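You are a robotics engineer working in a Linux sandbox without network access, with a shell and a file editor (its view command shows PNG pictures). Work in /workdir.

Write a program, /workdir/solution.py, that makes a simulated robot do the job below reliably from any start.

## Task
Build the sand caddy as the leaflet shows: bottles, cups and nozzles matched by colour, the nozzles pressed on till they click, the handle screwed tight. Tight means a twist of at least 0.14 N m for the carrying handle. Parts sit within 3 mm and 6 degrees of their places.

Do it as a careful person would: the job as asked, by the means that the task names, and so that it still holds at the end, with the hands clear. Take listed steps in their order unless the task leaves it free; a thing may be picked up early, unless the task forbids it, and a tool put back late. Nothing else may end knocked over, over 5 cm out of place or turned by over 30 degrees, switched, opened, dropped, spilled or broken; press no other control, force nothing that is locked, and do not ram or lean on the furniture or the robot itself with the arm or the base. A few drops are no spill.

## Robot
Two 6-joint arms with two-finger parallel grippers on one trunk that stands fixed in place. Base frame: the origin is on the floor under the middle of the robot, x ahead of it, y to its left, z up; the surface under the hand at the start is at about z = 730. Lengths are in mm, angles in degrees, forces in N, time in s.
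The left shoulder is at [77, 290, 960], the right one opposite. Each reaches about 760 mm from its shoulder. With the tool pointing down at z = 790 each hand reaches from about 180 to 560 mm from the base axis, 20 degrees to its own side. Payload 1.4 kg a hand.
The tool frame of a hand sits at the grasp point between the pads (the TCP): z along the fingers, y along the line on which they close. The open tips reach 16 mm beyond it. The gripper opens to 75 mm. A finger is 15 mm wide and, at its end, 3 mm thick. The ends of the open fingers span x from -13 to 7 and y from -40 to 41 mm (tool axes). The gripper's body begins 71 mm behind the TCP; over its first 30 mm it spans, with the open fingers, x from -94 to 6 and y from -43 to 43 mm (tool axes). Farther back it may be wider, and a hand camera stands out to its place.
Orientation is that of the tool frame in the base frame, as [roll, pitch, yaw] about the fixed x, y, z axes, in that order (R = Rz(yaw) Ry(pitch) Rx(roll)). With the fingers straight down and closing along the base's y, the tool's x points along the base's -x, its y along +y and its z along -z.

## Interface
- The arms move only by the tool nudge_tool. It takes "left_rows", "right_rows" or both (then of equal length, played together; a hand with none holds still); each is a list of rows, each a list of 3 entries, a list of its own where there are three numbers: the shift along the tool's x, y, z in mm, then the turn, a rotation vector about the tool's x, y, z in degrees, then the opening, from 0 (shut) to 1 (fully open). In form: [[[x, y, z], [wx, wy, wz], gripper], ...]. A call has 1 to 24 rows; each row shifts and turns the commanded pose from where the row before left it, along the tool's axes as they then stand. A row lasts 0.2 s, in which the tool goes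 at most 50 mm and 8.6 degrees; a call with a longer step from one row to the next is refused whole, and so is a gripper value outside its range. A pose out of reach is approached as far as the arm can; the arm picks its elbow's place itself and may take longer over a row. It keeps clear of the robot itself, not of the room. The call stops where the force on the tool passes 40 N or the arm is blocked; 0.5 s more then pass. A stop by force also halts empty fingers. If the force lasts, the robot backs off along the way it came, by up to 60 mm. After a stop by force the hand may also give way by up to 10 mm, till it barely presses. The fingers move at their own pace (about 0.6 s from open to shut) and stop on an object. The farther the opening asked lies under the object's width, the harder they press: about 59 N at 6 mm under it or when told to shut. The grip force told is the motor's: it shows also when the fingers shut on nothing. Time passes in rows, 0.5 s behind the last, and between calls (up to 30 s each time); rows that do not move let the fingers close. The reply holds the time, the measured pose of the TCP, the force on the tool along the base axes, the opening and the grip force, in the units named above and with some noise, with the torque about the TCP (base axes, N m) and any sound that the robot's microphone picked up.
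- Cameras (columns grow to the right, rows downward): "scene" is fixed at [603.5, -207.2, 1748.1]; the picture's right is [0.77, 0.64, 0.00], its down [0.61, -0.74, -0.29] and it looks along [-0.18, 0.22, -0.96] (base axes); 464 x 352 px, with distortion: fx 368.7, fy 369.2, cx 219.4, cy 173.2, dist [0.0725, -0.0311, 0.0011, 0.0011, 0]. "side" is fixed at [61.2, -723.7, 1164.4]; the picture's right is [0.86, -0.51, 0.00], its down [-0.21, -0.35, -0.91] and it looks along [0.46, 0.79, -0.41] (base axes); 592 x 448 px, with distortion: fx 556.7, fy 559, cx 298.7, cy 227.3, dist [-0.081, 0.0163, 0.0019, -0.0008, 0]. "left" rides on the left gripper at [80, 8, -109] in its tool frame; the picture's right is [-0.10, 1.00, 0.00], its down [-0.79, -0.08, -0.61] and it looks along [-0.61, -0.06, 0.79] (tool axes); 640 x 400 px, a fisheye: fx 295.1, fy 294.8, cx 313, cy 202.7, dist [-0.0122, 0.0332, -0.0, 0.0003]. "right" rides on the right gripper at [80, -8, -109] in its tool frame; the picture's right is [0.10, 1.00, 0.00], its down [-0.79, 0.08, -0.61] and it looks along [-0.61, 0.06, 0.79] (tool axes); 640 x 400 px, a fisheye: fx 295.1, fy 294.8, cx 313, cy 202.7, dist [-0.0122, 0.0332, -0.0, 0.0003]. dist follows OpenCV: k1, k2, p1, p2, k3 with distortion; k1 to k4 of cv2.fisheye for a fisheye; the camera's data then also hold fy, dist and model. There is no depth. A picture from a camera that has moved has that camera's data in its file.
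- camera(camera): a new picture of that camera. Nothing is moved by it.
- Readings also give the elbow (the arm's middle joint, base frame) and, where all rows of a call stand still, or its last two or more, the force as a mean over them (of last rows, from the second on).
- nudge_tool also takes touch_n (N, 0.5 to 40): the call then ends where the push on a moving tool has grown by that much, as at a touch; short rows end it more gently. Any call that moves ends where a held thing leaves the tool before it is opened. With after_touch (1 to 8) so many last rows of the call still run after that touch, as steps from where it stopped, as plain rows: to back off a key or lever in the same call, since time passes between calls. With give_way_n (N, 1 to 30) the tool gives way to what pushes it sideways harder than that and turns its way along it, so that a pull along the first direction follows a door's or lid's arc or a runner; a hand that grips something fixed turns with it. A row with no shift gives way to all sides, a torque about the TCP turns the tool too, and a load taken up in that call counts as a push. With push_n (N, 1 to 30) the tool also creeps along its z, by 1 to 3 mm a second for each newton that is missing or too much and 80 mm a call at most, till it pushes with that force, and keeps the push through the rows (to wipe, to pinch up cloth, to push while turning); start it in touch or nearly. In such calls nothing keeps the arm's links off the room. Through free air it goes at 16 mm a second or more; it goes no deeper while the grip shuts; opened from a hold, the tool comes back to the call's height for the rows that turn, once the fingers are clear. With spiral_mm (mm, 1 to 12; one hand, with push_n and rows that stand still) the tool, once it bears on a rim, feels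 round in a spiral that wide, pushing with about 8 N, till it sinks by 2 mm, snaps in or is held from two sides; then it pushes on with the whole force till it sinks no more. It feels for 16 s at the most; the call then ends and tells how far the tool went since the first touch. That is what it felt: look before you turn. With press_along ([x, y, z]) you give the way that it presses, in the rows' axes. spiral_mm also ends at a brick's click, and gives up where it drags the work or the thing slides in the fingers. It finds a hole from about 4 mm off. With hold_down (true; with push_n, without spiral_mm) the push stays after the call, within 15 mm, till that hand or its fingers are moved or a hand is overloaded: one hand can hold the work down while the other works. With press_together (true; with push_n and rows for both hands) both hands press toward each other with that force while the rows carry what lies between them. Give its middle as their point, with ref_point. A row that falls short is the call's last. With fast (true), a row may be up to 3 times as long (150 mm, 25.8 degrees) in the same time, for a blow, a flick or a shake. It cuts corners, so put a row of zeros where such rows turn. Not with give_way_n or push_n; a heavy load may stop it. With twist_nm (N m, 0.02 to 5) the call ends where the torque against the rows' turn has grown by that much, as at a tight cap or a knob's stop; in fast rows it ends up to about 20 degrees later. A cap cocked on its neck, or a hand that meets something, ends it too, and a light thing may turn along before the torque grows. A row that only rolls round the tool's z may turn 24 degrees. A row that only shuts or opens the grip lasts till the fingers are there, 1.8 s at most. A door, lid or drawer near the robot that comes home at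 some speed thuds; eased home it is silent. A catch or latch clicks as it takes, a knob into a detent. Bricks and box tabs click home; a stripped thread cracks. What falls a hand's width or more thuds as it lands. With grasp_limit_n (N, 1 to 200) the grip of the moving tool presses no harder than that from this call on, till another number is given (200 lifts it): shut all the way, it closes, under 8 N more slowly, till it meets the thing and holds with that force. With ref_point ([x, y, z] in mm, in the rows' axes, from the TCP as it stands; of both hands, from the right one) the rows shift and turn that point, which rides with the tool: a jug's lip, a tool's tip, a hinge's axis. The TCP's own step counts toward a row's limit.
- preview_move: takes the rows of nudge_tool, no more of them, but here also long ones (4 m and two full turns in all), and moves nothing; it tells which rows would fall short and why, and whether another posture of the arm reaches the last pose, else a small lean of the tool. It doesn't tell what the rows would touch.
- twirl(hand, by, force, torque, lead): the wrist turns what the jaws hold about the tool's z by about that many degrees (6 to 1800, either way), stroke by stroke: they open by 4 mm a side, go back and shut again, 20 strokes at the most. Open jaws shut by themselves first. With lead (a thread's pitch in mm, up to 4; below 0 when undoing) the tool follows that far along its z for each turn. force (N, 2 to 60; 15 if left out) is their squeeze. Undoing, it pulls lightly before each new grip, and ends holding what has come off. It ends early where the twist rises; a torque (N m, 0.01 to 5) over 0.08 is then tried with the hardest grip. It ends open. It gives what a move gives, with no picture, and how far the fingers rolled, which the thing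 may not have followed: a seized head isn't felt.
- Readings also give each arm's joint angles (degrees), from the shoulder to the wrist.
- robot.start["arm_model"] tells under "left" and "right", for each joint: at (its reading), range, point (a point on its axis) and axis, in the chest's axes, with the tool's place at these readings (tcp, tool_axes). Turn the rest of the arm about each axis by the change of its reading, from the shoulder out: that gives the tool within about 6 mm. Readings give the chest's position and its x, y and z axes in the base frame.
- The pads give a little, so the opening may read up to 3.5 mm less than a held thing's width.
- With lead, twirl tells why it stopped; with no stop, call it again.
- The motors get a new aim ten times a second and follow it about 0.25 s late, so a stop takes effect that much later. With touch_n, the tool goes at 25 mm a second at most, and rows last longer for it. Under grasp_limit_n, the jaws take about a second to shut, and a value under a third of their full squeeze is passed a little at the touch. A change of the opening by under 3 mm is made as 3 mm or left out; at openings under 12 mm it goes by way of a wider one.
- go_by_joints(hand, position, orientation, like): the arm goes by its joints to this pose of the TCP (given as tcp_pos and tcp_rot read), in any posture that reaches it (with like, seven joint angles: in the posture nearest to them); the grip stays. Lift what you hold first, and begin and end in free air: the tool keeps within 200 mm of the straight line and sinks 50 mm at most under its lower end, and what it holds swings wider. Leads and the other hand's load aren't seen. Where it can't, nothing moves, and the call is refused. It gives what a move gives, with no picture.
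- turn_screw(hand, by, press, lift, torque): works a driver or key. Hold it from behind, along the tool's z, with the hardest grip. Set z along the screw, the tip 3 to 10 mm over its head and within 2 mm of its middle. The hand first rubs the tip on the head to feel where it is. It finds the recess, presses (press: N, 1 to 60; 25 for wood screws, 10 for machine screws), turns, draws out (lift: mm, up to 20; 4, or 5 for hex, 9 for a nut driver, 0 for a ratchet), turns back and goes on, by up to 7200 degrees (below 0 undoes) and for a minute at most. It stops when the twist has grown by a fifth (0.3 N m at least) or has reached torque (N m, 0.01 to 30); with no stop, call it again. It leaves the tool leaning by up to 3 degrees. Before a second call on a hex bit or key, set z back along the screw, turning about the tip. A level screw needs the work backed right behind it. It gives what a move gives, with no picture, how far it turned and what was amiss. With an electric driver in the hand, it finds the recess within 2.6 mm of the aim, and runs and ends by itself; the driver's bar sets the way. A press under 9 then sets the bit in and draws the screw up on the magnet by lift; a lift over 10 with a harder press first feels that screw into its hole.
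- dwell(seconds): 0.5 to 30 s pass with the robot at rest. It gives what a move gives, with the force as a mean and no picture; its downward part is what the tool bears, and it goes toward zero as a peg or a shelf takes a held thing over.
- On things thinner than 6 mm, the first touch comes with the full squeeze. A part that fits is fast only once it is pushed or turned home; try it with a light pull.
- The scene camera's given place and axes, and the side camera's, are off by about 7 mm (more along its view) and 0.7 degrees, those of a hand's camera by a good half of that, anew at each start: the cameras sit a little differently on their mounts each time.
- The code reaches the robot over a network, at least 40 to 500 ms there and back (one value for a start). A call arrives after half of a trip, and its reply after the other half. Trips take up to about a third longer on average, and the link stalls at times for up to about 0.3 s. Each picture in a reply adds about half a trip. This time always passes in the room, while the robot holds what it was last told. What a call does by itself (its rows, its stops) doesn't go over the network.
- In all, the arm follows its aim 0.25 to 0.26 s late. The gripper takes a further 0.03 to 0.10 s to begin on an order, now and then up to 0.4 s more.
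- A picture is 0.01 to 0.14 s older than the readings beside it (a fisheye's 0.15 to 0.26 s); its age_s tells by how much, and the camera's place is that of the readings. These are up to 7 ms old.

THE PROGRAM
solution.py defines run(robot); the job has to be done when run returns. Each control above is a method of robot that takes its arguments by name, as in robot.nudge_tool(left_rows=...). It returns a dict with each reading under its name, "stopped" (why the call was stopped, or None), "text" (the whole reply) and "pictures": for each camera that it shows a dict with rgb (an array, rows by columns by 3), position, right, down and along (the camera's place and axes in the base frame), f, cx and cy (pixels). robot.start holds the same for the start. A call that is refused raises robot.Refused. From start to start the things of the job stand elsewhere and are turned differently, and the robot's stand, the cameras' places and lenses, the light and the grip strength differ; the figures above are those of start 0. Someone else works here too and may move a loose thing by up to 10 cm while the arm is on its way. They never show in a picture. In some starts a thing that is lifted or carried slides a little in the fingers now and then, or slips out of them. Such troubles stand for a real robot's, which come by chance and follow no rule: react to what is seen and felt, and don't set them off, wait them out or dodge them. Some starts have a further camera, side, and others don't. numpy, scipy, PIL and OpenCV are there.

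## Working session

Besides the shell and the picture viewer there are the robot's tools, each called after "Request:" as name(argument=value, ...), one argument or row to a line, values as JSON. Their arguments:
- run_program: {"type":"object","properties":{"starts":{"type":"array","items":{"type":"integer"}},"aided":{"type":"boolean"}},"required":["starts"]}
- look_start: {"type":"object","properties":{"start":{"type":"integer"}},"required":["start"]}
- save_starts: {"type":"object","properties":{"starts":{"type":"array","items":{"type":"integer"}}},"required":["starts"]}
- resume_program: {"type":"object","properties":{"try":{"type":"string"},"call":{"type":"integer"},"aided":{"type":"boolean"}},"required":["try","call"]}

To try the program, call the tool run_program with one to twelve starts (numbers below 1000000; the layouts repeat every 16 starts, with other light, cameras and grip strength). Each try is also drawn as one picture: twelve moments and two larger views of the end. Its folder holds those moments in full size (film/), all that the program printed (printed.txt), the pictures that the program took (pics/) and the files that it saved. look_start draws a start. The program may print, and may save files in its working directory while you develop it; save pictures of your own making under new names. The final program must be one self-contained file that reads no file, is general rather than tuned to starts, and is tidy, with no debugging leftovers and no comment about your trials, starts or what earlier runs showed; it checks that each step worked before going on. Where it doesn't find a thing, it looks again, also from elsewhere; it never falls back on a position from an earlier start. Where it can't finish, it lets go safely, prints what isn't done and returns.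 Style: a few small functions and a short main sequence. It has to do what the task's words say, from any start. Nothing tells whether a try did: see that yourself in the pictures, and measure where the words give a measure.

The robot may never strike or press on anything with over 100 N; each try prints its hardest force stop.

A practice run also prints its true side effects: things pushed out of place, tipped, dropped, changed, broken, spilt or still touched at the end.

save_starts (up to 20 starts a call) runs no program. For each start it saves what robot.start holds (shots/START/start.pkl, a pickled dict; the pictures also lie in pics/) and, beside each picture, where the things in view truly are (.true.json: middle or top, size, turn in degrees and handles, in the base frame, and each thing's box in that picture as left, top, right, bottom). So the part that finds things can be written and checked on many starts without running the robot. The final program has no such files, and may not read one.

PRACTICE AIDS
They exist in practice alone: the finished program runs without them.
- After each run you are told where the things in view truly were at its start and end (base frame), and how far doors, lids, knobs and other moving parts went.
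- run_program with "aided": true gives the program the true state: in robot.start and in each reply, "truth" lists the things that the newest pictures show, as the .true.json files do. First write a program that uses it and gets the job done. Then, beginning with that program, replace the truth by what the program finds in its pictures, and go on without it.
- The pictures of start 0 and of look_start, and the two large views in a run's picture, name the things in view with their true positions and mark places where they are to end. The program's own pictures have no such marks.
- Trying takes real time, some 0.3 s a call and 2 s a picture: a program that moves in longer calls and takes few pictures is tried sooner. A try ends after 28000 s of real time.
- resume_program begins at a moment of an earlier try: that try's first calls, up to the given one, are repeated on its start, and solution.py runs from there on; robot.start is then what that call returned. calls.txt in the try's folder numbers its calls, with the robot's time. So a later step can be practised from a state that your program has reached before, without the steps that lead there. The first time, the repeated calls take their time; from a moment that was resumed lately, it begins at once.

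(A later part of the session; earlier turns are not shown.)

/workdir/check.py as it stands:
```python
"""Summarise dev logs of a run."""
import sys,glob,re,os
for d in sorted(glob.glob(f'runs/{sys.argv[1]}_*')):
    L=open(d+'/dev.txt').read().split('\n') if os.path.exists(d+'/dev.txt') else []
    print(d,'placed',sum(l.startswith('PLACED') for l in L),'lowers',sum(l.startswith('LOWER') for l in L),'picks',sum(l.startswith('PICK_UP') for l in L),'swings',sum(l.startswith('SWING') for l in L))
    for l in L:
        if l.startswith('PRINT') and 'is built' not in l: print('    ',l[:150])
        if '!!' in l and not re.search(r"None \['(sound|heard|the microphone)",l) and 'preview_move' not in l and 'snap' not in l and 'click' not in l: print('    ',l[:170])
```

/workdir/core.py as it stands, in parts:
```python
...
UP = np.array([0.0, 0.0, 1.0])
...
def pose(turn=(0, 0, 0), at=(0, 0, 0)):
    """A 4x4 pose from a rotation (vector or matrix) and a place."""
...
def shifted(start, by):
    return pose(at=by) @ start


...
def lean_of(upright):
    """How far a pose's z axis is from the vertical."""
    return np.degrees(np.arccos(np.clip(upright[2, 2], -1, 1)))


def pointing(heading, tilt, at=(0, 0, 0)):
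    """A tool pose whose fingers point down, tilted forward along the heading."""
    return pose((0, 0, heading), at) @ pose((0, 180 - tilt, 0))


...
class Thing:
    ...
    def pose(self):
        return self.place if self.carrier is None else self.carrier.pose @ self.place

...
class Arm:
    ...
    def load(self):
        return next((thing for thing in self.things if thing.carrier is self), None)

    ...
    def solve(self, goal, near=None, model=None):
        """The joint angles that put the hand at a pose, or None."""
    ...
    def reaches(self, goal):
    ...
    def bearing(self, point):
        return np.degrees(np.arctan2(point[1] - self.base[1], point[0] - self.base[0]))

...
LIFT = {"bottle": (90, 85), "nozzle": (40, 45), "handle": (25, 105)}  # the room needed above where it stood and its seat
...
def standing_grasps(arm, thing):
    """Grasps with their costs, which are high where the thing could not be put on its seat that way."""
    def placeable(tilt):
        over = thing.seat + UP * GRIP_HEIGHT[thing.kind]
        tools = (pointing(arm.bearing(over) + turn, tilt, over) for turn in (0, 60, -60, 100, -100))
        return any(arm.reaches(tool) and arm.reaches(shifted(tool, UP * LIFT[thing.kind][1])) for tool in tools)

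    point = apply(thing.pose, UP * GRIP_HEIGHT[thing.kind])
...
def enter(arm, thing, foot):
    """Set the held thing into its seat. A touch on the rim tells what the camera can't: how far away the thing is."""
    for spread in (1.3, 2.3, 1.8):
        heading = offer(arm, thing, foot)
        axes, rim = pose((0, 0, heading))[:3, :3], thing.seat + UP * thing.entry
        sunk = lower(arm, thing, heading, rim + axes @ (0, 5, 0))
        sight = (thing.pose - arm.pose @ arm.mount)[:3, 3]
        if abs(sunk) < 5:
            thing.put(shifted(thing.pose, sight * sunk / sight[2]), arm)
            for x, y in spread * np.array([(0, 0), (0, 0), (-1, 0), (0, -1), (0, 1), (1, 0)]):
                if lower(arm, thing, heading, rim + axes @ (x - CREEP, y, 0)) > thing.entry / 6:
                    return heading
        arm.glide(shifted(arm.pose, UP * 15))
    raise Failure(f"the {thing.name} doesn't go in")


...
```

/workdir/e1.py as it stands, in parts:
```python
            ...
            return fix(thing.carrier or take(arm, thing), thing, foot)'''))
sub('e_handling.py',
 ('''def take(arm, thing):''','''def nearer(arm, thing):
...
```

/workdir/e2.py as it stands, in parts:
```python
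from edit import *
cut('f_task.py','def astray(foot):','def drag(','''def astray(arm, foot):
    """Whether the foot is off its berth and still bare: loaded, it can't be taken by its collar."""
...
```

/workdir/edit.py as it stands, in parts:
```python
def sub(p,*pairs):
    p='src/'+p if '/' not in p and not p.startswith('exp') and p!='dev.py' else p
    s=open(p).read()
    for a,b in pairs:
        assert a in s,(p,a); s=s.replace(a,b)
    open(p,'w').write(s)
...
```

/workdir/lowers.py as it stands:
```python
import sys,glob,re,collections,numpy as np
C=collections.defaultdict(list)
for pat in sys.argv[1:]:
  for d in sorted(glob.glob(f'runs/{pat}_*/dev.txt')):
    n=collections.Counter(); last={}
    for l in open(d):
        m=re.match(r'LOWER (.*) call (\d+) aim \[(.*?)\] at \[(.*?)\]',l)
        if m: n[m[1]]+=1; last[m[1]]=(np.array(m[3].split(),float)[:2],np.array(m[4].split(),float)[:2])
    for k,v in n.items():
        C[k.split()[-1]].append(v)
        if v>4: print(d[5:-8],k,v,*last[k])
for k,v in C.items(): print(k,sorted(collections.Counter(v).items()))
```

Request:
run_program(
  starts=[212,213,214,215,216,217,218,219,220,221,222,223],
  aided=true,
)

```text
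start 212: the program ran to its end; ended at 1073 s after 672 calls; force stops 0; side effects: none; picture: runs/039_start212/film.png
truly, at the start (base frame, mm): caddy foot middle [492.0, 107.0, 747.0], turned -105.0 degrees; red sand bottle middle [542.0, 311.0, 772.0], turned -142.0 degrees; yellow sand bottle middle [550.0, 498.0, 772.0], turned -67.0 degrees; green sand bottle middle [548.0, 404.0, 772.0], turned -92.0 degrees; blue sand bottle middle [449.0, 445.0, 772.0], turned 112.0 degrees; purple sand bottle middle [460.0, 362.0, 772.0], turned -67.0 degrees; red nozzle middle [554.0, -173.0, 749.0], turned -91.0 degrees; yellow nozzle middle [467.0, -259.0, 749.0], turned -91.0 degrees; green nozzle middle [471.0, -89.0, 749.0], turned -91.0 degrees; blue nozzle middle [470.0, -173.0, 749.0], turned -91.0 degrees; purple nozzle middle [554.0, -88.0, 749.0], turned -91.0 degrees; carrying handle middle [552.0, -268.0, 812.0], turned -91.0 degrees; bottle tray middle [506.0, 406.0, 737.0], turned -92.0 degrees; nozzle tray middle [514.0, -178.0, 738.0], turned -91.0 degrees; caddy leaflet middle [737.0, 138.0, 863.0], turned -93.0 degrees
truly, at the end (base frame, mm): caddy foot middle [319.0, 59.0, 747.0], turned -107.0 degrees; red sand bottle middle [265.0, 76.0, 782.0], turned 130.0 degrees; yellow sand bottle middle [288.0, 14.0, 782.0], turned -160.0 degrees; green sand bottle middle [353.0, 14.0, 782.0], turned -167.0 degrees; blue sand bottle middle [371.0, 79.0, 782.0], turned 58.0 degrees; purple sand bottle middle [318.0, 115.0, 782.0], turned -111.0 degrees; red nozzle middle [265.0, 76.0, 827.0], turned -82.0 degrees; yellow nozzle middle [288.0, 14.0, 827.0], turned -42.0 degrees; green nozzle middle [353.0, 14.0, 827.0], turned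 -71.0 degrees; blue nozzle middle [371.0, 79.0, 827.0], turned -176.0 degrees; purple nozzle middle [318.0, 115.0, 827.0], turned -55.0 degrees; carrying handle middle [319.0, 59.0, 829.0], turned -42.0 degrees; bottle tray middle [506.0, 406.0, 737.0], turned -92.0 degrees; nozzle tray middle [514.0, -178.0, 738.0], turned -91.0 degrees
Trying again: the right hand finds no way to reach with the blue nozzle
Trying again: the right hand finds no way to reach with the blue nozzle
The sand caddy is built.

start 213: the program ran to its end; ended at 937 s after 593 calls; force stops 0; side effects: none; picture: runs/039_start213/film.png
truly, at the start (base frame, mm): caddy foot middle [443.0, -34.0, 747.0], turned -80.0 degrees; red sand bottle middle [507.0, 167.0, 772.0], turned -139.0 degrees; yellow sand bottle middle [505.0, 355.0, 772.0], turned -64.0 degrees; green sand bottle middle [508.0, 261.0, 772.0], turned -89.0 degrees; blue sand bottle middle [339.0, 346.0, 768.0], turned 129.0 degrees; purple sand bottle middle [423.0, 214.0, 772.0], turned -64.0 degrees; red nozzle middle [505.0, -325.0, 749.0], turned -93.0 degrees; yellow nozzle middle [414.0, -407.0, 749.0], turned -93.0 degrees; green nozzle middle [425.0, -237.0, 749.0], turned -93.0 degrees; blue nozzle middle [421.0, -321.0, 749.0], turned -93.0 degrees; purple nozzle middle [508.0, -240.0, 749.0], turned -93.0 degrees; carrying handle middle [500.0, -420.0, 812.0], turned -93.0 degrees; bottle tray middle [466.0, 261.0, 737.0], turned -89.0 degrees; nozzle tray middle [465.0, -328.0, 738.0], turned -93.0 degrees
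truly, at the end (base frame, mm): caddy foot middle [318.0, -20.0, 747.0], turned -87.0 degrees; red sand bottle middle [262.0, -23.0, 782.0], turned 160.0 degrees; yellow sand bottle middle [304.0, -74.0, 782.0], turned -127.0 degrees; green sand bottle middle [366.0, -49.0, 782.0], turned -132.0 degrees; blue sand bottle middle [361.0, 15.0, 782.0], turned 77.0 degrees; purple sand bottle middle [298.0, 33.0, 782.0], turned -99.0 degrees; red nozzle middle [262.0, -23.0, 827.0], turned -74.0 degrees; yellow nozzle middle [304.0, -74.0, 827.0], turned -31.0 degrees; green nozzle middle [366.0, -49.0, 827.0], turned -62.0 degrees; blue nozzle middle [361.0, 15.0, 827.0], turned -61.0 degrees; purple nozzle middle [298.0, 33.0, 827.0], turned -45.0 degrees; carrying handle middle [318.0, -20.0, 829.0], turned -28.0 degrees; nozzle tray middle [465.0, -328.0, 738.0], turned -93.0 degrees; bottle tray middle [466.0, 261.0, 737.0], turned -89.0 degrees; batik mat middle [680.0, -342.0, 754.0], its own corners [[761.0, -301.0, 731.0], [679.0, -440.0, 733.0], [738.0, -390.0, 754.0], [622.0, -274.0, 731.0]], 22% lying open
The sand caddy is built.

start 214: the program ran to its end; ended at 842 s after 562 calls; force stops 0; side effects: none; picture: runs/039_start214/film.png
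truly, at the start (base frame, mm): caddy foot middle [461.0, 25.0, 747.0], turned -76.0 degrees; red sand bottle middle [503.0, 227.0, 772.0], turned -140.0 degrees; yellow sand bottle middle [503.0, 415.0, 772.0], turned -65.0 degrees; green sand bottle middle [505.0, 321.0, 772.0], turned -90.0 degrees; blue sand bottle middle [311.0, 332.0, 768.0], turned -59.0 degrees; purple sand bottle middle [419.0, 275.0, 772.0], turned -65.0 degrees; red nozzle middle [483.0, -246.0, 749.0], turned -97.0 degrees; yellow nozzle middle [387.0, -321.0, 749.0], turned -97.0 degrees; green nozzle middle [409.0, -152.0, 749.0], turned -97.0 degrees; blue nozzle middle [400.0, -236.0, 749.0], turned -97.0 degrees; purple nozzle middle [492.0, -161.0, 749.0], turned -97.0 degrees; carrying handle middle [471.0, -340.0, 812.0], turned -97.0 degrees; nozzle tray middle [443.0, -245.0, 738.0], turned -97.0 degrees; bottle tray middle [463.0, 321.0, 737.0], turned -90.0 degrees; batik mat middle [681.0, -292.0, 754.0], its own corners [[761.0, -251.0, 731.0], [679.0, -390.0, 733.0], [738.0, -340.0, 754.0], [622.0, -224.0, 731.0]], 22% lying open; caddy leaflet middle [727.0, 51.0, 863.0], turned -95.0 degrees
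truly, at the end (base frame, mm): caddy foot middle [317.0, 7.0, 747.0], turned -75.0 degrees; red sand bottle middle [262.0, -8.0, 782.0], turned 113.0 degrees; yellow sand bottle middle [314.0, -50.0, 782.0], turned -133.0 degrees; green sand bottle middle [368.0, -13.0, 782.0], turned -138.0 degrees; blue sand bottle middle [352.0, 50.0, 782.0], turned -108.0 degrees; purple sand bottle middle [285.0, 54.0, 782.0], turned -108.0 degrees; red nozzle middle [262.0, -8.0, 827.0], turned -69.0 degrees; yellow nozzle middle [314.0, -50.0, 827.0], turned -49.0 degrees; green nozzle middle [368.0, -13.0, 827.0], turned -78.0 degrees; blue nozzle middle [352.0, 50.0, 828.0], turned -57.0 degrees; purple nozzle middle [285.0, 54.0, 827.0], turned -58.0 degrees; carrying handle middle [317.0, 7.0, 829.0], turned -41.0 degrees; nozzle tray middle [443.0, -245.0, 738.0], turned -97.0 degrees; bottle tray middle [463.0, 321.0, 737.0], turned -90.0 degrees; batik mat middle [681.0, -292.0, 754.0], its own corners [[761.0, -251.0, 731.0], [679.0, -390.0, 733.0], [738.0, -340.0, 754.0], [622.0, -224.0, 731.0]], 22% lying open
The sand caddy is built.

start 215: the program ran to its end; ended at 831 s after 599 calls; force stops 0; side effects: none; picture: runs/039_start215/film.png
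truly, at the start (base frame, mm): caddy foot middle [453.0, -96.0, 747.0], turned 148.0 degrees; red sand bottle middle [503.0, 127.0, 772.0], turned -140.0 degrees; yellow sand bottle middle [503.0, 315.0, 772.0], turned -65.0 degrees; green sand bottle middle [505.0, 221.0, 772.0], turned -90.0 degrees; blue sand bottle middle [278.0, 258.0, 768.0], turned 77.0 degrees; purple sand bottle middle [419.0, 175.0, 772.0], turned -65.0 degrees; red nozzle middle [486.0, -373.0, 749.0], turned -94.0 degrees; yellow nozzle middle [394.0, -453.0, 749.0], turned -94.0 degrees; green nozzle middle [407.0, -284.0, 749.0], turned -94.0 degrees; blue nozzle middle [402.0, -368.0, 749.0], turned -94.0 degrees; purple nozzle middle [490.0, -288.0, 749.0], turned -94.0 degrees; carrying handle middle [479.0, -467.0, 812.0], turned -94.0 degrees; nozzle tray middle [446.0, -375.0, 738.0], turned -94.0 degrees; bottle tray middle [463.0, 221.0, 737.0], turned -90.0 degrees; batik mat middle [680.0, -392.0, 754.0], its own corners [[761.0, -351.0, 731.0], [679.0, -490.0, 733.0], [738.0, -440.0, 754.0], [622.0, -324.0, 731.0]], 22% lying open; caddy leaflet middle [690.0, -44.0, 863.0], turned -91.0 degrees
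truly, at the end (base frame, mm): caddy foot middle [316.0, -38.0, 747.0], turned 148.0 degrees; red sand bottle middle [345.0, 9.0, 782.0], turned -164.0 degrees; yellow sand bottle middle [280.0, 6.0, 782.0], turned -162.0 degrees; green sand bottle middle [263.0, -59.0, 782.0], turned -180.0 degrees; blue sand bottle middle [320.0, -93.0, 782.0], turned 94.0 degrees; purple sand bottle middle [370.0, -51.0, 782.0], turned -94.0 degrees; red nozzle middle [345.0, 9.0, 827.0], turned -98.0 degrees; yellow nozzle middle [280.0, 6.0, 827.0], turned -16.0 degrees; green nozzle middle [263.0, -59.0, 827.0], turned -48.0 degrees; blue nozzle middle [320.0, -93.0, 827.0], turned -24.0 degrees; purple nozzle middle [370.0, -51.0, 827.0], turned -57.0 degrees; carrying handle middle [316.0, -38.0, 829.0], turned -28.0 degrees; nozzle tray middle [446.0, -375.0, 738.0], turned -94.0 degrees; bottle tray middle [463.0, 221.0, 737.0], turned -90.0 degrees; teal t-shirt middle [701.0, 295.0, 762.0], its own corners (two of the hem, then the upper outer ends) [[622.0, 290.0, 731.0], [694.0, 299.0, 731.0], [750.0, 197.0, 731.0], [646.0, 372.0, 731.0]], the middle of its top edge [785.0, 273.0, 735.0], 20% lying open
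The sand caddy is built.

start 216: the program ran to its end; ended at 867 s after 671 calls; force stops 0; side effects: none; picture: runs/039_start216/film.png
truly, at the start (base frame, mm): caddy foot middle [464.0, 32.0, 747.0], turned 7.0 degrees; red sand bottle middle [484.0, 225.0, 772.0], turned -144.0 degrees; yellow sand bottle middle [499.0, 413.0, 772.0], turned -69.0 degrees; green sand bottle middle [494.0, 319.0, 772.0], turned -94.0 degrees; blue sand bottle middle [431.0, 394.0, 772.0], turned -137.0 degrees; purple sand bottle middle [404.0, 280.0, 772.0], turned -69.0 degrees; red nozzle middle [487.0, -248.0, 749.0], turned -89.0 degrees; yellow nozzle middle [403.0, -337.0, 749.0], turned -89.0 degrees; green nozzle middle [400.0, -167.0, 749.0], turned -89.0 degrees; blue nozzle middle [403.0, -251.0, 749.0], turned -89.0 degrees; purple nozzle middle [483.0, -163.0, 749.0], turned -89.0 degrees; carrying handle middle [490.0, -343.0, 812.0], turned -89.0 degrees; nozzle tray middle [447.0, -254.0, 738.0], turned -89.0 degrees; bottle tray middle [452.0, 322.0, 737.0], turned -94.0 degrees; caddy leaflet middle [696.0, 30.0, 863.0], turned -91.0 degrees; batik mat middle [681.0, -292.0, 754.0], its own corners [[761.0, -251.0, 731.0], [679.0, -390.0, 733.0], [738.0, -340.0, 754.0], [622.0, -224.0, 731.0]], 22% lying open
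truly, at the end (base frame, mm): caddy foot middle [311.0, 25.0, 747.0], turned 0.0 degrees; red sand bottle middle [311.0, -32.0, 782.0], turned -167.0 degrees; yellow sand bottle middle [363.0, 8.0, 782.0], turned -126.0 degrees; green sand bottle middle [343.0, 71.0, 782.0], turned -137.0 degrees; blue sand bottle middle [277.0, 71.0, 782.0], turned 123.0 degrees; purple sand bottle middle [257.0, 7.0, 782.0], turned -120.0 degrees; red nozzle middle [311.0, -32.0, 827.0], turned -89.0 degrees; yellow nozzle middle [363.0, 8.0, 827.0], turned -36.0 degrees; green nozzle middle [343.0, 71.0, 827.0], turned -55.0 degrees; blue nozzle middle [277.0, 71.0, 827.0], turned -55.0 degrees; purple nozzle middle [257.0, 7.0, 827.0], turned -49.0 degrees; carrying handle middle [311.0, 25.0, 829.0], turned -31.0 degrees; bottle tray middle [452.0, 322.0, 737.0], turned -94.0 degrees; nozzle tray middle [447.0, -254.0, 738.0], turned -89.0 degrees; batik mat middle [681.0, -292.0, 754.0], its own corners [[761.0, -251.0, 731.0], [679.0, -390.0, 733.0], [738.0, -340.0, 754.0], [622.0, -224.0, 731.0]], 22% lying open
The sand caddy is built.

start 217: the program ran to its end; ended at 875 s after 533 calls; force stops 0; side effects: none; picture: runs/039_start217/film.png
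truly, at the start (base frame, mm): caddy foot middle [448.0, -19.0, 747.0], turned -60.0 degrees; red sand bottle middle [499.0, 162.0, 772.0], turned -144.0 degrees; yellow sand bottle middle [511.0, 350.0, 772.0], turned -69.0 degrees; green sand bottle middle [507.0, 256.0, 772.0], turned -94.0 degrees; blue sand bottle middle [398.0, 316.0, 772.0], turned 71.0 degrees; purple sand bottle middle [418.0, 215.0, 772.0], turned -69.0 degrees; red nozzle middle [490.0, -303.0, 749.0], turned -94.0 degrees; yellow nozzle middle [399.0, -385.0, 749.0], turned -94.0 degrees; green nozzle middle [411.0, -215.0, 749.0], turned -94.0 degrees; blue nozzle middle [407.0, -299.0, 749.0], turned -94.0 degrees; purple nozzle middle [494.0, -219.0, 749.0], turned -94.0 degrees; carrying handle middle [484.0, -398.0, 812.0], turned -94.0 degrees; nozzle tray middle [450.0, -306.0, 738.0], turned -94.0 degrees; bottle tray middle [465.0, 258.0, 737.0], turned -94.0 degrees; batik mat middle [680.0, -342.0, 754.0], its own corners [[761.0, -301.0, 731.0], [679.0, -440.0, 733.0], [738.0, -390.0, 754.0], [622.0, -274.0, 731.0]], 22% lying open; teal t-shirt middle [701.0, 345.0, 762.0], its own corners (two of the hem, then the upper outer ends) [[622.0, 340.0, 731.0], [694.0, 349.0, 731.0], [750.0, 247.0, 731.0], [646.0, 422.0, 731.0]], the middle of its top edge [785.0, 323.0, 735.0], 20% lying open
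truly, at the end (base frame, mm): caddy foot middle [307.0, 2.0, 747.0], turned -63.0 degrees; red sand bottle middle [257.0, -24.0, 782.0], turned 176.0 degrees; yellow sand bottle middle [315.0, -54.0, 782.0], turned -108.0 degrees; green sand bottle middle [363.0, -7.0, 782.0], turned -133.0 degrees; blue sand bottle middle [333.0, 52.0, 782.0], turned 48.0 degrees; purple sand bottle middle [267.0, 41.0, 782.0], turned -106.0 degrees; red nozzle middle [257.0, -24.0, 827.0], turned -78.0 degrees; yellow nozzle middle [315.0, -54.0, 827.0], turned -36.0 degrees; green nozzle middle [363.0, -7.0, 827.0], turned -61.0 degrees; blue nozzle middle [333.0, 52.0, 827.0], turned -59.0 degrees; purple nozzle middle [267.0, 41.0, 827.0], turned -46.0 degrees; carrying handle middle [307.0, 2.0, 829.0], turned -30.0 degrees; nozzle tray middle [450.0, -306.0, 738.0], turned -94.0 degrees; bottle tray middle [465.0, 258.0, 737.0], turned -94.0 degrees; batik mat middle [680.0, -342.0, 754.0], its own corners [[761.0, -301.0, 731.0], [679.0, -440.0, 733.0], [738.0, -390.0, 754.0], [622.0, -274.0, 731.0]], 22% lying open
The sand caddy is built.

start 218: the program ran to its end; ended at 860 s after 615 calls; force stops 0; side effects: none; picture: runs/039_start218/film.png
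truly, at the start (base frame, mm): caddy foot middle [482.0, 63.0, 747.0], turned -88.0 degrees; red sand bottle middle [502.0, 217.0, 772.0], turned -141.0 degrees; yellow sand bottle middle [505.0, 404.0, 772.0], turned -66.0 degrees; green sand bottle middle [505.0, 310.0, 772.0], turned -91.0 degrees; blue sand bottle middle [223.0, 341.0, 768.0], turned 93.0 degrees; purple sand bottle middle [418.0, 266.0, 772.0], turned -66.0 degrees; red nozzle middle [500.0, -277.0, 749.0], turned -94.0 degrees; yellow nozzle middle [408.0, -358.0, 749.0], turned -94.0 degrees; green nozzle middle [420.0, -188.0, 749.0], turned -94.0 degrees; blue nozzle middle [416.0, -272.0, 749.0], turned -94.0 degrees; purple nozzle middle [503.0, -192.0, 749.0], turned -94.0 degrees; carrying handle middle [494.0, -371.0, 812.0], turned -94.0 degrees; nozzle tray middle [460.0, -279.0, 738.0], turned -94.0 degrees; bottle tray middle [463.0, 311.0, 737.0], turned -91.0 degrees; batik mat middle [681.0, -292.0, 754.0], its own corners [[761.0, -251.0, 731.0], [679.0, -390.0, 733.0], [738.0, -340.0, 754.0], [622.0, -224.0, 731.0]], 22% lying open
truly, at the end (base frame, mm): caddy foot middle [315.0, 42.0, 747.0], turned -86.0 degrees; red sand bottle middle [259.0, 37.0, 782.0], turned 157.0 degrees; yellow sand bottle middle [301.0, -13.0, 782.0], turned -130.0 degrees; green sand bottle middle [362.0, 12.0, 782.0], turned -156.0 degrees; blue sand bottle middle [358.0, 77.0, 782.0], turned 44.0 degrees; purple sand bottle middle [294.0, 95.0, 782.0], turned -101.0 degrees; red nozzle middle [259.0, 37.0, 827.0], turned -77.0 degrees; yellow nozzle middle [301.0, -13.0, 827.0], turned -33.0 degrees; green nozzle middle [362.0, 12.0, 827.0], turned -64.0 degrees; blue nozzle middle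 [358.0, 77.0, 827.0], turned -66.0 degrees; purple nozzle middle [294.0, 95.0, 828.0], turned -47.0 degrees; carrying handle middle [315.0, 42.0, 829.0], turned -29.0 degrees; nozzle tray middle [460.0, -279.0, 738.0], turned -94.0 degrees; bottle tray middle [463.0, 311.0, 737.0], turned -91.0 degrees; batik mat middle [681.0, -292.0, 754.0], its own corners [[761.0, -251.0, 731.0], [679.0, -390.0, 733.0], [738.0, -340.0, 754.0], [622.0, -224.0, 731.0]], 22% lying open
The sand caddy is built.

start 219: the program ran to its end; ended at 916 s after 644 calls; force stops 0; side effects: none; picture: runs/039_start219/film.png
truly, at the start (base frame, mm): caddy foot middle [492.0, 79.0, 747.0], turned 44.0 degrees; red sand bottle middle [548.0, 270.0, 772.0], turned -136.0 degrees; yellow sand bottle middle [535.0, 458.0, 772.0], turned -61.0 degrees; green sand bottle middle [543.0, 364.0, 772.0], turned -86.0 degrees; blue sand bottle middle [353.0, 439.0, 768.0], turned 173.0 degrees; purple sand bottle middle [461.0, 312.0, 772.0], turned -61.0 degrees; red nozzle middle [554.0, -197.0, 749.0], turned -87.0 degrees; yellow nozzle middle [473.0, -288.0, 749.0], turned -87.0 degrees; green nozzle middle [464.0, -118.0, 749.0], turned -87.0 degrees; blue nozzle middle [470.0, -202.0, 749.0], turned -87.0 degrees; purple nozzle middle [547.0, -112.0, 749.0], turned -87.0 degrees; carrying handle middle [559.0, -292.0, 812.0], turned -87.0 degrees; bottle tray middle [501.0, 361.0, 737.0], turned -86.0 degrees; nozzle tray middle [514.0, -204.0, 738.0], turned -87.0 degrees
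truly, at the end (base frame, mm): caddy foot middle [322.0, 39.0, 747.0], turned 44.0 degrees; red sand bottle middle [360.0, -1.0, 782.0], turned -138.0 degrees; yellow sand bottle middle [372.0, 65.0, 782.0], turned -115.0 degrees; green sand bottle middle [313.0, 95.0, 782.0], turned -153.0 degrees; blue sand bottle middle [266.0, 49.0, 782.0], turned 97.0 degrees; purple sand bottle middle [296.0, -10.0, 782.0], turned -115.0 degrees; red nozzle middle [360.0, -1.0, 827.0], turned -93.0 degrees; yellow nozzle middle [372.0, 65.0, 827.0], turned -38.0 degrees; green nozzle middle [313.0, 95.0, 827.0], turned -53.0 degrees; blue nozzle middle [266.0, 49.0, 827.0], turned -60.0 degrees; purple nozzle middle [296.0, -10.0, 828.0], turned -55.0 degrees; carrying handle middle [322.0, 39.0, 829.0], turned -35.0 degrees; bottle tray middle [501.0, 361.0, 737.0], turned -86.0 degrees; nozzle tray middle [514.0, -204.0, 738.0], turned -87.0 degrees
The sand caddy is built.

start 220: the program ran to its end; ended at 818 s after 596 calls; force stops 0; side effects: none; picture: runs/039_start220/film.png
truly, at the start (base frame, mm): caddy foot middle [465.0, 28.0, 747.0], turned -9.0 degrees; red sand bottle middle [503.0, 234.0, 772.0], turned -141.0 degrees; yellow sand bottle middle [507.0, 422.0, 772.0], turned -66.0 degrees; green sand bottle middle [507.0, 328.0, 772.0], turned -91.0 degrees; blue sand bottle middle [418.0, 366.0, 772.0], turned -143.0 degrees; purple sand bottle middle [420.0, 283.0, 772.0], turned -66.0 degrees; red nozzle middle [495.0, -277.0, 749.0], turned -92.0 degrees; yellow nozzle middle [406.0, -361.0, 749.0], turned -92.0 degrees; green nozzle middle [413.0, -191.0, 749.0], turned -92.0 degrees; blue nozzle middle [411.0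, -275.0, 749.0], turned -92.0 degrees; purple nozzle middle [496.0, -192.0, 749.0], turned -92.0 degrees; carrying handle middle [492.0, -372.0, 812.0], turned -92.0 degrees; nozzle tray middle [455.0, -281.0, 738.0], turned -92.0 degrees; bottle tray middle [465.0, 329.0, 737.0], turned -91.0 degrees; caddy leaflet middle [680.0, 50.0, 863.0], turned -89.0 degrees; batik mat middle [681.0, -292.0, 754.0], its own corners [[761.0, -251.0, 731.0], [679.0, -390.0, 733.0], [738.0, -340.0, 754.0], [622.0, -224.0, 731.0]], 22% lying open
truly, at the end (base frame, mm): caddy foot middle [312.0, 9.0, 747.0], turned -12.0 degrees; red sand bottle middle [300.0, -46.0, 782.0], turned 172.0 degrees; yellow sand bottle middle [359.0, -19.0, 782.0], turned -127.0 degrees; green sand bottle middle [353.0, 47.0, 782.0], turned -135.0 degrees; blue sand bottle middle [288.0, 60.0, 782.0], turned 162.0 degrees; purple sand bottle middle [256.0, 3.0, 782.0], turned -119.0 degrees; red nozzle middle [300.0, -46.0, 828.0], turned -87.0 degrees; yellow nozzle middle [359.0, -19.0, 827.0], turned -37.0 degrees; green nozzle middle [353.0, 47.0, 827.0], turned -58.0 degrees; blue nozzle middle [288.0, 60.0, 827.0], turned -57.0 degrees; purple nozzle middle [256.0, 3.0, 827.0], turned -47.0 degrees; carrying handle middle [312.0, 9.0, 829.0], turned -31.0 degrees; nozzle tray middle [455.0, -281.0, 738.0], turned -92.0 degrees; bottle tray middle [465.0, 329.0, 737.0], turned -91.0 degrees; batik mat middle [681.0, -292.0, 754.0], its own corners [[761.0, -251.0, 731.0], [679.0, -390.0, 733.0], [738.0, -340.0, 754.0], [622.0, -224.0, 731.0]], 22% lying open
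The sand caddy is built.

start 221: the program ran to its end; ended at 1000 s after 614 calls; force stops 0; side effects: none; picture: runs/039_start221/film.png
truly, at the start (base frame, mm): caddy foot middle [446.0, -69.0, 747.0], turned 55.0 degrees; red sand bottle middle [501.0, 116.0, 772.0], turned -140.0 degrees; yellow sand bottle middle [500.0, 304.0, 772.0], turned -65.0 degrees; green sand bottle middle [503.0, 210.0, 772.0], turned -90.0 degrees; blue sand bottle middle [352.0, 256.0, 768.0], turned 27.0 degrees; purple sand bottle middle [417.0, 164.0, 772.0], turned -65.0 degrees; red nozzle middle [487.0, -366.0, 749.0], turned -88.0 degrees; yellow nozzle middle [404.0, -455.0, 749.0], turned -88.0 degrees; green nozzle middle [399.0, -286.0, 749.0], turned -88.0 degrees; blue nozzle middle [403.0, -369.0, 749.0], turned -88.0 degrees; purple nozzle middle [482.0, -281.0, 749.0], turned -88.0 degrees; carrying handle middle [490.0, -461.0, 812.0], turned -88.0 degrees; bottle tray middle [461.0, 210.0, 737.0], turned -90.0 degrees; nozzle tray middle [447.0, -372.0, 738.0], turned -88.0 degrees
truly, at the end (base frame, mm): caddy foot middle [314.0, -32.0, 747.0], turned 57.0 degrees; red sand bottle middle [360.0, -64.0, 782.0], turned 153.0 degrees; yellow sand bottle middle [358.0, 3.0, 782.0], turned -110.0 degrees; green sand bottle middle [294.0, 20.0, 782.0], turned -129.0 degrees; blue sand bottle middle [257.0, -35.0, 782.0], turned -22.0 degrees; purple sand bottle middle [299.0, -87.0, 782.0], turned -102.0 degrees; red nozzle middle [360.0, -63.0, 828.0], turned -102.0 degrees; yellow nozzle middle [358.0, 3.0, 827.0], turned -38.0 degrees; green nozzle middle [294.0, 20.0, 827.0], turned -31.0 degrees; blue nozzle middle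 [257.0, -35.0, 828.0], turned -3.0 degrees; purple nozzle middle [299.0, -87.0, 827.0], turned -49.0 degrees; carrying handle middle [314.0, -32.0, 829.0], turned -21.0 degrees; nozzle tray middle [447.0, -372.0, 738.0], turned -88.0 degrees; bottle tray middle [461.0, 210.0, 737.0], turned -90.0 degrees; batik mat middle [680.0, -392.0, 754.0], its own corners [[761.0, -351.0, 731.0], [679.0, -490.0, 733.0], [738.0, -440.0, 754.0], [622.0, -324.0, 731.0]], 22% lying open
The sand caddy is built.

start 222: the program ran to its end; ended at 774 s after 561 calls; force stops 0; side effects: none; picture: runs/039_start222/film.png
truly, at the start (base frame, mm): caddy foot middle [449.0, -41.0, 747.0], turned 151.0 degrees; red sand bottle middle [503.0, 157.0, 772.0], turned -140.0 degrees; yellow sand bottle middle [505.0, 345.0, 772.0], turned -65.0 degrees; green sand bottle middle [506.0, 251.0, 772.0], turned -90.0 degrees; blue sand bottle middle [227.0, 301.0, 768.0], turned -118.0 degrees; purple sand bottle middle [420.0, 206.0, 772.0], turned -65.0 degrees; red nozzle middle [489.0, -320.0, 749.0], turned -88.0 degrees; yellow nozzle middle [406.0, -410.0, 749.0], turned -88.0 degrees; green nozzle middle [401.0, -240.0, 749.0], turned -88.0 degrees; blue nozzle middle [405.0, -324.0, 749.0], turned -88.0 degrees; purple nozzle middle [483.0, -235.0, 749.0], turned -88.0 degrees; carrying handle middle [492.0, -415.0, 812.0], turned -88.0 degrees; nozzle tray middle [449.0, -327.0, 738.0], turned -88.0 degrees; bottle tray middle [464.0, 252.0, 737.0], turned -90.0 degrees; caddy leaflet middle [695.0, -20.0, 863.0], turned -88.0 degrees; batik mat middle [680.0, -342.0, 754.0], its own corners [[761.0, -301.0, 731.0], [679.0, -440.0, 733.0], [738.0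, -390.0, 754.0], [622.0, -274.0, 731.0]], 22% lying open
truly, at the end (base frame, mm): caddy foot middle [320.0, -31.0, 747.0], turned 151.0 degrees; red sand bottle middle [346.0, 18.0, 782.0], turned -167.0 degrees; yellow sand bottle middle [281.0, 10.0, 782.0], turned -104.0 degrees; green sand bottle middle [269.0, -54.0, 782.0], turned -142.0 degrees; blue sand bottle middle [326.0, -86.0, 782.0], turned 84.0 degrees; purple sand bottle middle [374.0, -41.0, 782.0], turned -99.0 degrees; red nozzle middle [346.0, 18.0, 827.0], turned -76.0 degrees; yellow nozzle middle [281.0, 10.0, 827.0], turned -15.0 degrees; green nozzle middle [269.0, -54.0, 827.0], turned -47.0 degrees; blue nozzle middle [326.0, -86.0, 827.0], turned -24.0 degrees; purple nozzle middle [374.0, -41.0, 827.0], turned -58.0 degrees; carrying handle middle [320.0, -31.0, 829.0], turned -25.0 degrees; nozzle tray middle [449.0, -327.0, 738.0], turned -88.0 degrees; bottle tray middle [464.0, 252.0, 737.0], turned -90.0 degrees; batik mat middle [680.0, -342.0, 754.0], its own corners [[761.0, -301.0, 731.0], [679.0, -440.0, 733.0], [738.0, -390.0, 754.0], [622.0, -274.0, 731.0]], 22% lying open
The sand caddy is built.

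start 223: the program ran to its end; ended at 748 s after 542 calls; force stops 0; side effects: none; picture: runs/039_start223/film.png
truly, at the start (base frame, mm): caddy foot middle [458.0, 30.0, 747.0], turned -95.0 degrees; red sand bottle middle [503.0, 227.0, 772.0], turned -140.0 degrees; yellow sand bottle middle [503.0, 415.0, 772.0], turned -65.0 degrees; green sand bottle middle [505.0, 321.0, 772.0], turned -90.0 degrees; blue sand bottle middle [285.0, 365.0, 768.0], turned 141.0 degrees; purple sand bottle middle [419.0, 275.0, 772.0], turned -65.0 degrees; red nozzle middle [483.0, -258.0, 749.0], turned -98.0 degrees; yellow nozzle middle [385.0, -332.0, 749.0], turned -98.0 degrees; green nozzle middle [410.0, -164.0, 749.0], turned -98.0 degrees; blue nozzle middle [399.0, -247.0, 749.0], turned -98.0 degrees; purple nozzle middle [492.0, -173.0, 749.0], turned -98.0 degrees; carrying handle middle [469.0, -352.0, 812.0], turned -98.0 degrees; nozzle tray middle [442.0, -257.0, 738.0], turned -98.0 degrees; bottle tray middle [463.0, 321.0, 737.0], turned -90.0 degrees; batik mat middle [681.0, -292.0, 754.0], its own corners [[761.0, -251.0, 731.0], [679.0, -390.0, 733.0], [738.0, -340.0, 754.0], [622.0, -224.0, 731.0]], 22% lying open; teal t-shirt middle [701.0, 395.0, 762.0], its own corners (two of the hem, then the upper outer ends) [[622.0, 390.0, 731.0], [694.0, 399.0, 731.0], [750.0, 297.0, 731.0], [646.0, 472.0, 731.0]], the middle of its top edge [785.0, 373.0, 735.0], 20% lying open
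truly, at the end (base frame, mm): caddy foot middle [318.0, 19.0, 747.0], turned -94.0 degrees; red sand bottle middle [262.0, 23.0, 782.0], turned 154.0 degrees; yellow sand bottle middle [297.0, -33.0, 782.0], turned -136.0 degrees; green sand bottle middle [361.0, -16.0, 782.0], turned -140.0 degrees; blue sand bottle middle [366.0, 50.0, 782.0], turned 65.0 degrees; purple sand bottle middle [304.0, 73.0, 782.0], turned -105.0 degrees; red nozzle middle [262.0, 23.0, 827.0], turned -87.0 degrees; yellow nozzle middle [297.0, -33.0, 827.0], turned -45.0 degrees; green nozzle middle [361.0, -16.0, 827.0], turned -76.0 degrees; blue nozzle middle [366.0, 50.0, 827.0], turned -57.0 degrees; purple nozzle middle [304.0, 73.0, 827.0], turned -55.0 degrees; carrying handle middle [318.0, 19.0, 829.0], turned -41.0 degrees; bottle tray middle [463.0, 321.0, 737.0], turned -90.0 degrees; nozzle tray middle [442.0, -257.0, 738.0], turned -98.0 degrees; teal t-shirt middle [701.0, 395.0, 762.0], its own corners (two of the hem, then the upper outer ends) [[622.0, 390.0, 731.0], [694.0, 399.0, 731.0], [750.0, 297.0, 731.0], [646.0, 472.0, 731.0]], the middle of its top edge [785.0, 373.0, 735.0], 20% lying open
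The sand caddy is built.
```

```bash
cd /workdir && python3 check.py 039 && python3 lowers.py 039 && grep -E "^(PICK_UP|SET_DOWN|PRINT|   pick_up|   set_down|LOWER)" runs/039_start212/dev.txt | grep -E "blue nozzle|PRINT|pick_up|set_down" | cut -c1-220 | sed 's/  */ /g' | sed -n 6,30p
```

```text
runs/039_start212 placed 11 lowers 28 picks 13 swings 31
     PRINT Trying again: the right hand finds no way to reach with the blue nozzle
     PRINT Trying again: the right hand finds no way to reach with the blue nozzle
runs/039_start213 placed 11 lowers 28 picks 11 swings 31
runs/039_start214 placed 11 lowers 25 picks 11 swings 31
runs/039_start215 placed 11 lowers 31 picks 11 swings 33
runs/039_start216 placed 11 lowers 42 picks 11 swings 31
runs/039_start217 placed 11 lowers 27 picks 11 swings 31
runs/039_start218 placed 11 lowers 29 picks 12 swings 31
runs/039_start219 placed 11 lowers 26 picks 11 swings 33
runs/039_start220 placed 11 lowers 23 picks 11 swings 31
runs/039_start221 placed 11 lowers 35 picks 11 swings 33
runs/039_start222 placed 11 lowers 25 picks 12 swings 31
runs/039_start223 placed 11 lowers 24 picks 11 swings 34
039_start212 purple bottle 5 [-0.5 -1.3] [-1.1 -1.1]
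039_start213 purple bottle 6 [-0.5  1.3] [-1.04  0.58]
039_start214 green bottle 5 [-0.5 -1.3] [-1.22 -1.16]
039_start215 yellow nozzle 6 [-0.5  1.3] [-2.51  0.98]
039_start216 yellow nozzle 6 [-0.5  1.3] [-0.86  1.62]
039_start216 handle 18 [-2.3 -0. ] [-0.35  1.2 ]
039_start218 handle 6 [-0.5  1.3] [-0.71  1.12]
039_start221 green nozzle 7 [ 0.8 -0. ] [-0.93 -0.9 ]
039_start221 handle 7 [0.8 0. ] [-0.25 -0.6 ]
bottle [(2, 49), (3, 7), (4, 1), (5, 2), (6, 1)]
nozzle [(2, 44), (3, 11), (4, 2), (6, 2), (7, 1)]
handle [(2, 3), (3, 5), (4, 1), (6, 1), (7, 1), (18, 1)]
 pick_up -> True call 354 est (array([ 544.11, -110.9 , 770.92]), 0) true ([553.0, -89.0, 772.0], -91.0, 1, [756.0, 787.0]) tool 21 24
PICK_UP blue nozzle call 379 right est (array([ 456.72, -191.49, 747.96]), 0) true ([470.0, -173.0, 749.0], -91.0, 0, [734.0, 765.0])
 pick_up -> True call 388 est (array([ 457.46, -189.62, 772.57]), 0) true ([472.0, -172.0, 774.0], -91.0, 0, [759.0, 790.0]) tool 15 12
PRINT Trying again: the right hand finds no way to reach with the blue nozzle
SET_DOWN blue nozzle call 388 right est (array([ 457.46, -189.62, 772.57]), 0) true ([472.0, -172.0, 774.0], -91.0, 0, [759.0, 790.0])
 set_down -> None call 394 est (array([ 256.23, -191.37, 745.5 ]), 0) true ([271.0, -185.0, 745.0], 3.0, 0, [730.0, 761.0]) tool 109 12
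PICK_UP blue nozzle call 396 right est (array([ 256.23, -191.37, 745.5 ]), 0) true ([271.0, -185.0, 745.0], 3.0, 0, [730.0, 761.0])
 pick_up -> True call 407 est (array([ 257.44, -190.45, 772.3 ]), 0) true ([272.0, -185.0, 773.0], 3.0, 0, [757.0, 788.0]) tool 49 12
PRINT Trying again: the right hand finds no way to reach with the blue nozzle
SET_DOWN blue nozzle call 407 right est (array([ 257.44, -190.45, 772.3 ]), 0) true ([272.0, -185.0, 773.0], 3.0, 0, [757.0, 788.0])
 set_down -> None call 412 est (array([ 256.3 , -190.14, 745.5 ]), 0) true ([272.0, -184.0, 745.0], 63.0, 0, [730.0, 761.0]) tool 109 12
PICK_UP blue nozzle call 414 right est (array([ 256.3 , -190.14, 745.5 ]), 0) true ([272.0, -184.0, 745.0], 63.0, 0, [730.0, 761.0])
 pick_up -> True call 423 est (array([ 255.99, -190.44, 770.82]), 0) true ([272.0, -184.0, 771.0], 63.0, 0, [755.0, 786.0]) tool 29 3
LOWER blue nozzle call 435 aim [-0. 5. 8.8] at [0.65 6.67 7.77] sunk 0.33 lean 0.2 F [0.6 0.1 4.7]
LOWER blue nozzle call 442 aim [-0.5 0. 8.8] at [-0. 0.25 6.24] sunk 1.87 lean 0.1 F [0.7 0.9 4.6]
 pick_up -> True call 458 est (array([ 461.87, -106.35, 771. ]), 1) true ([471.0, -90.0, 772.0], -92.0, 2, [756.0, 788.0]) tool 26 11
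 pick_up -> True call 494 est (array([ 451.51, -276.92, 773.95]), 0) true ([470.0, -259.0, 777.0], -92.0, 1, [761.0, 792.0]) tool 4 30
 pick_up -> True call 529 est (array([ 539.93, -194.69, 767.48]), 1) true ([552.0, -174.0, 769.0], -91.0, 1, [753.0, 785.0]) tool 52 18
 pick_up -> True call 567 est (array([ 534.6 , -291.15, 828.06]), 1) true ([549.0, -269.0, 830.0], -91.0, 1, [751.0, 909.0]) tool 1 17
PRINT The sand caddy is built.
```

```bash
cd /workdir && cat > t48.py <<'EOF'
import sys,glob,re,collections,numpy as np
np.set_printoptions(precision=2,suppress=True)
P=collections.defaultdict(list)
for pat in ('039','038','032','031','030'):
  for d in sorted(glob.glob(f'runs/{pat}_*/dev.txt')):
    last={}; 
    for l in open(d):
        m=re.match(r'LOWER (.*) call (\d+) aim \[(.*?)\] at \[(.*?)\] sunk (\S+)',l)
        if m: last.setdefault(m[1],[]).append((np.array(m[3].split(),float),np.array(m[4].split(),float),float(m[5])))
    for k,v in last.items():
        dr=np.array([b[:2]-a[:2] for a,b,s in v[:-1]])
        for i in range(1,len(dr)): P[k.split()[-1]].append(np.r_[dr[:i].mean(0),dr[i],i])
for k,v in P.items():
    v=np.array(v); print(k,len(v),'x: slope',np.polyfit(v[:,0],v[:,2],1),'rms',np.sqrt((v[:,2]**2).mean()),'after',np.sqrt(((v[:,2]-v[:,0]*v[:,4]/(v[:,4]+1))**2).mean()),'y: slope',np.polyfit(v[:,1],v[:,3],1),np.sqrt((v[:,3]**2).mean()),np.sqrt(((v[:,3]-v[:,1]*v[:,4]/(v[:,4]+1))**2).mean()))
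EOF
python3 t48.py; grep -hE "^LOWER handle" runs/039_start{216,221,218}/dev.txt | cut -c14-110 | sed 's/  */ /g'
cat > t49.py <<'EOF'
import pickle,numpy as np,core
from core import *
n,arms=pickle.load(open('runs/039_start212/before_blue_nozzle.pkl','rb'))
right=[a for a in arms if a.side=='right'][0]; t=[t for t in right.things if t.name=='blue nozzle'][0]
over=t.seat+UP*21; print(over,right.bearing(over))
for tilt in (-12,-5,3,12,18,24,30,36):
    print(tilt,[ (lambda a: 0 if a is None else int(a[2]))(right.solve(shifted(pointing(right.bearing(over)+turn,tilt,over),UP*45))) for turn in range(-100,101,20)],''.join('+' if all(right.reaches(shifted(pointing(right.bearing(over)+turn,tilt,over),UP*u)) for u in (0,22,45)) else '.' for turn in range(-100,101,20)))
EOF
python3 t49.py; grep -n "preview_move" runs/039_start212/dev.txt | cut -c1-260 | head
```

```text
bottle 83 x: slope [ 0.5 -0.1] rms 1.9236664916467037 after 1.7827406171779072 y: slope [-0.2  -0.12] 0.8177768865311481 1.056950232476583
nozzle 81 x: slope [0.58 0.37] rms 1.679552777040423 after 1.5719069753467714 y: slope [ 0.   -0.15] 0.7690052898403684 0.8586486664788459
handle 47 x: slope [ 0.43 -0.03] rms 1.6672075009019813 after 1.5448010390291944 y: slope [ 0.02 -0.09] 0.5655782204118679 0.6885275483738376
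call 487 aim [ 0. 5. 14.] at [-0.44 5.67 11.49] sunk 1.81 lean 0.1 F [-0.4 0.4 4.7]
call 492 aim [-0.5 0. 14. ] at [ 2.22 -0.02 13.31] sunk -0.06 lean 0.4 F [0.8 1.2 5. ]
call 496 aim [-0.5 0. 14. ] at [ 2.45 0.01 13.47] sunk -0.12 lean 0.4 F [1.1 1.1 4.3]
call 503 aim [-1.8 0. 14. ] at [-3.43 0.44 13.29] sunk -0.10 lean 0.1 F [0.3 0.9 5.4]
call 510 aim [-0.5 -1.3 14. ] at [-2.02 -2.03 13.19] sunk -0.10 lean 0.1 F [ 0.7 -0.8 6.1]
call 516 aim [-0.5 1.3 14. ] at [-1.57 1.68 13.33] sunk -0.26 lean 0.1 F [1.7 0.3 6.2]
call 523 aim [ 0.8 -0. 14. ] at [ 2.65 0.22 12.98] sunk 0.14 lean 0.3 F [-0.2 -0.5 5.9]
call 535 aim [ 0. 5. 14.] at [-0.14 5.08 11.41] sunk 2.02 lean 0.1 F [-0.1 -1.3 3.8]
call 540 aim [-0.5 0. 14. ] at [ 2.45 -0.14 13.03] sunk 0.02 lean 0.6 F [0.9 1.2 6.3]
call 546 aim [-0.5 0. 14. ] at [ 1.82 -0.32 13.71] sunk -0.40 lean 0.7 F [2.3 1.4 4.6]
call 550 aim [-2.8 0. 14. ] at [-0.98 1.18 13.18] sunk -0.35 lean 0.4 F [1.3 0.5 7.8]
call 554 aim [-0.5 -2.3 14. ] at [ 1.23 -2.13 12.9 ] sunk 0.20 lean 0.3 F [-0.2 0.9 6. ]
call 561 aim [-0.5 2.3 14. ] at [ 0.73 2.95 13.34] sunk -0.59 lean 0.3 F [0.9 1.4 8.3]
call 568 aim [ 1.8 0. 14. ] at [ 4.28 -0.5 13.5 ] sunk -0.15 lean 0.6 F [-0.5 -1. 4.3]
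call 582 aim [ 0. 5. 14.] at [-2.15 5.55 11.22] sunk 1.91 lean 0.3 F [ 0.2 -1. 5.8]
call 589 aim [-0.5 -0. 14. ] at [-2.67 0.1 13.29] sunk -0.14 lean 0.2 F [0.3 0.2 5.7]
call 595 aim [-0.5 -0. 14. ] at [ 1.59 -0.55 13.63] sunk -0.12 lean 0.5 F [-0.2 0.1 3.3]
call 600 aim [-2.3 -0. 14. ] at [-0.35 1.2 6.77] sunk 7.15 lean 0.4 F [0.8 1.3 0.5]
call 506 aim [ 0. 5. 14.] at [-1.06 5.48 11.58] sunk 1.76 lean 0.3 F [0. 0.7 4.4]
call 510 aim [-0.5 -0. 14. ] at [-0.99 -0.48 13.46] sunk -0.00 lean 0.1 F [1.1 0.9 3.6]
call 514 aim [-0.5 -0. 14. ] at [-0.03 -1. 13.07] sunk 0.79 lean 0.1 F [-0.9 -0.1 0.9]
call 521 aim [-1.8 0. 14. ] at [-3.31 0.76 13.17] sunk 0.01 lean 0.1 F [1.4 0.1 5.5]
call 527 aim [-0.5 -1.3 14. ] at [-0.92 -2.45 13.22] sunk -0.03 lean 0.2 F [0.3 0.2 5.4]
call 531 aim [-0.5 1.3 14. ] at [-1.63 1.98 13.11] sunk -0.21 lean 0.1 F [0.9 1.3 7.3]
call 537 aim [ 0.8 0. 14. ] at [-0.25 -0.6 7.93] sunk 6.21 lean 0.1 F [ 0.5 0.7 -0.9]
call 518 aim [ 0. 5. 14.] at [-1.29 5.96 11.64] sunk 1.49 lean 0.2 F [-0.3 0.6 5.8]
call 523 aim [-0.5 0. 14. ] at [-2.15 -0.22 13.6 ] sunk 0.13 lean 0.1 F [0.5 0.4 1.8]
call 527 aim [-0.5 0. 14. ] at [-1.01 -0.21 12.8 ] sunk 0.25 lean 0.1 F [0.3 0.9 6.3]
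call 534 aim [-1.8 -0. 14. ] at [-3. 0.74 12.7 ] sunk 0.29 lean 0.1 F [0. 0.4 6.7]
call 540 aim [-0.5 -1.3 14. ] at [-1.56 -1.73 13.33] sunk -0.03 lean 0.2 F [1.8 1. 4.7]
call 545 aim [-0.5 1.3 14. ] at [-0.71 1.12 7.89] sunk 6.26 lean 0.1 F [ 0.2 -1.3 -1. ]
[372.3661986   67.98226508 833.2       ] 49.64623043116472
-12 [39, 0, 0, 0, 0, 0, 0, 0, 0, 0, 49] +.........+
-5 [37, 0, 0, 0, 0, 0, 0, 0, 0, 0, 45] ..........+
3 [0, 0, 0, 0, 0, 0, 0, 0, 0, 0, 39] ..........+
12 [0, 0, 34, 36, 37, 38, 37, 36, 34, 0, 0] .....+.....
18 [0, 38, 47, 53, 56, 57, 55, 52, 45, 34, 0] .++++++++..
24 [0, 43, 56, 65, 69, 70, 68, 62, 53, 36, 0] .++++++++..
30 [0, 46, 64, 74, 80, 81, 79, 71, 59, 37, 0] .++++++++..
36 [0, 49, 70, 83, 89, 91, 88, 79, 64, 38, 0] .+++++++++.
```

```bash
cd /workdir && python3 - <<'EOF'
from edit import *
sub('f_task.py',('for spread in (1.3, 2.3, 1.8):','for spread in (1.3, 2.3, 0.8, 1.8):'))
sub('e_handling.py',('''        tools = (pointing(arm.bearing(over) + turn, tilt, over) for turn in (0, 60, -60, 100, -100))
        return any(arm.reaches(tool) and arm.reaches(shifted(tool, UP * LIFT[thing.kind][1])) for tool in tools)
''','''        above = pose((0, 0, arm.bearing(over)))[:3, :3] @ (8, 0, LIFT[thing.kind][1])  # with some reach to spare
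        tools = (pointing(arm.bearing(over) + turn, tilt, over) for turn in (0, 60, -60, 100, -100))
        return any(arm.reaches(tool) and arm.reaches(shifted(tool, above)) for tool in tools)
'''))
EOF
python3 build.py && cp -r src src_v4 && cat > t50.py <<'EOF'
"""Which tilt would be chosen for each part in logged states; is any placeable?"""
import pickle,numpy as np,core,glob,sys
from core import *
for d in sorted(glob.glob('runs/03[89]_*')):
    out=[]
    for f in sorted(glob.glob(d+'/before_*.pkl')):
        n,arms=pickle.load(open(f,'rb')); name=f.split('before_')[1][:-4].replace('_',' ')
        t=[t for t in arms[0].things if t.name==name][0]; arm=[a for a in arms if a.side==('left' if t.kind=='bottle' else 'right')][0]
        opts=sorted(standing_grasps(arm,t),key=lambda o:o[0])
        best=next((c,g) for c,g in opts if arm.reaches(g) and arm.reaches(shifted(g,UP*LIFT[t.kind][0])))
        tilt=round(180-lean_of(best[1]))
        if best[0]>4: out.append(f'{name}:{tilt}:{best[0]:.0f}')
    print(d[5:],out)
EOF
python3 t50.py
```

```text
038_start200 []
038_start201 []
038_start202 ['blue bottle:12:7']
038_start203 []
038_start204 []
038_start205 []
038_start206 ['blue bottle:12:7']
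038_start207 []
038_start208 []
038_start209 []
038_start210 []
038_start211 []
039_start212 []
039_start213 []
039_start214 []
039_start215 []
039_start216 []
039_start217 []
039_start218 ['blue bottle:12:7']
039_start219 []
039_start220 []
039_start221 []
039_start222 ['blue bottle:12:7']
039_start223 []
```

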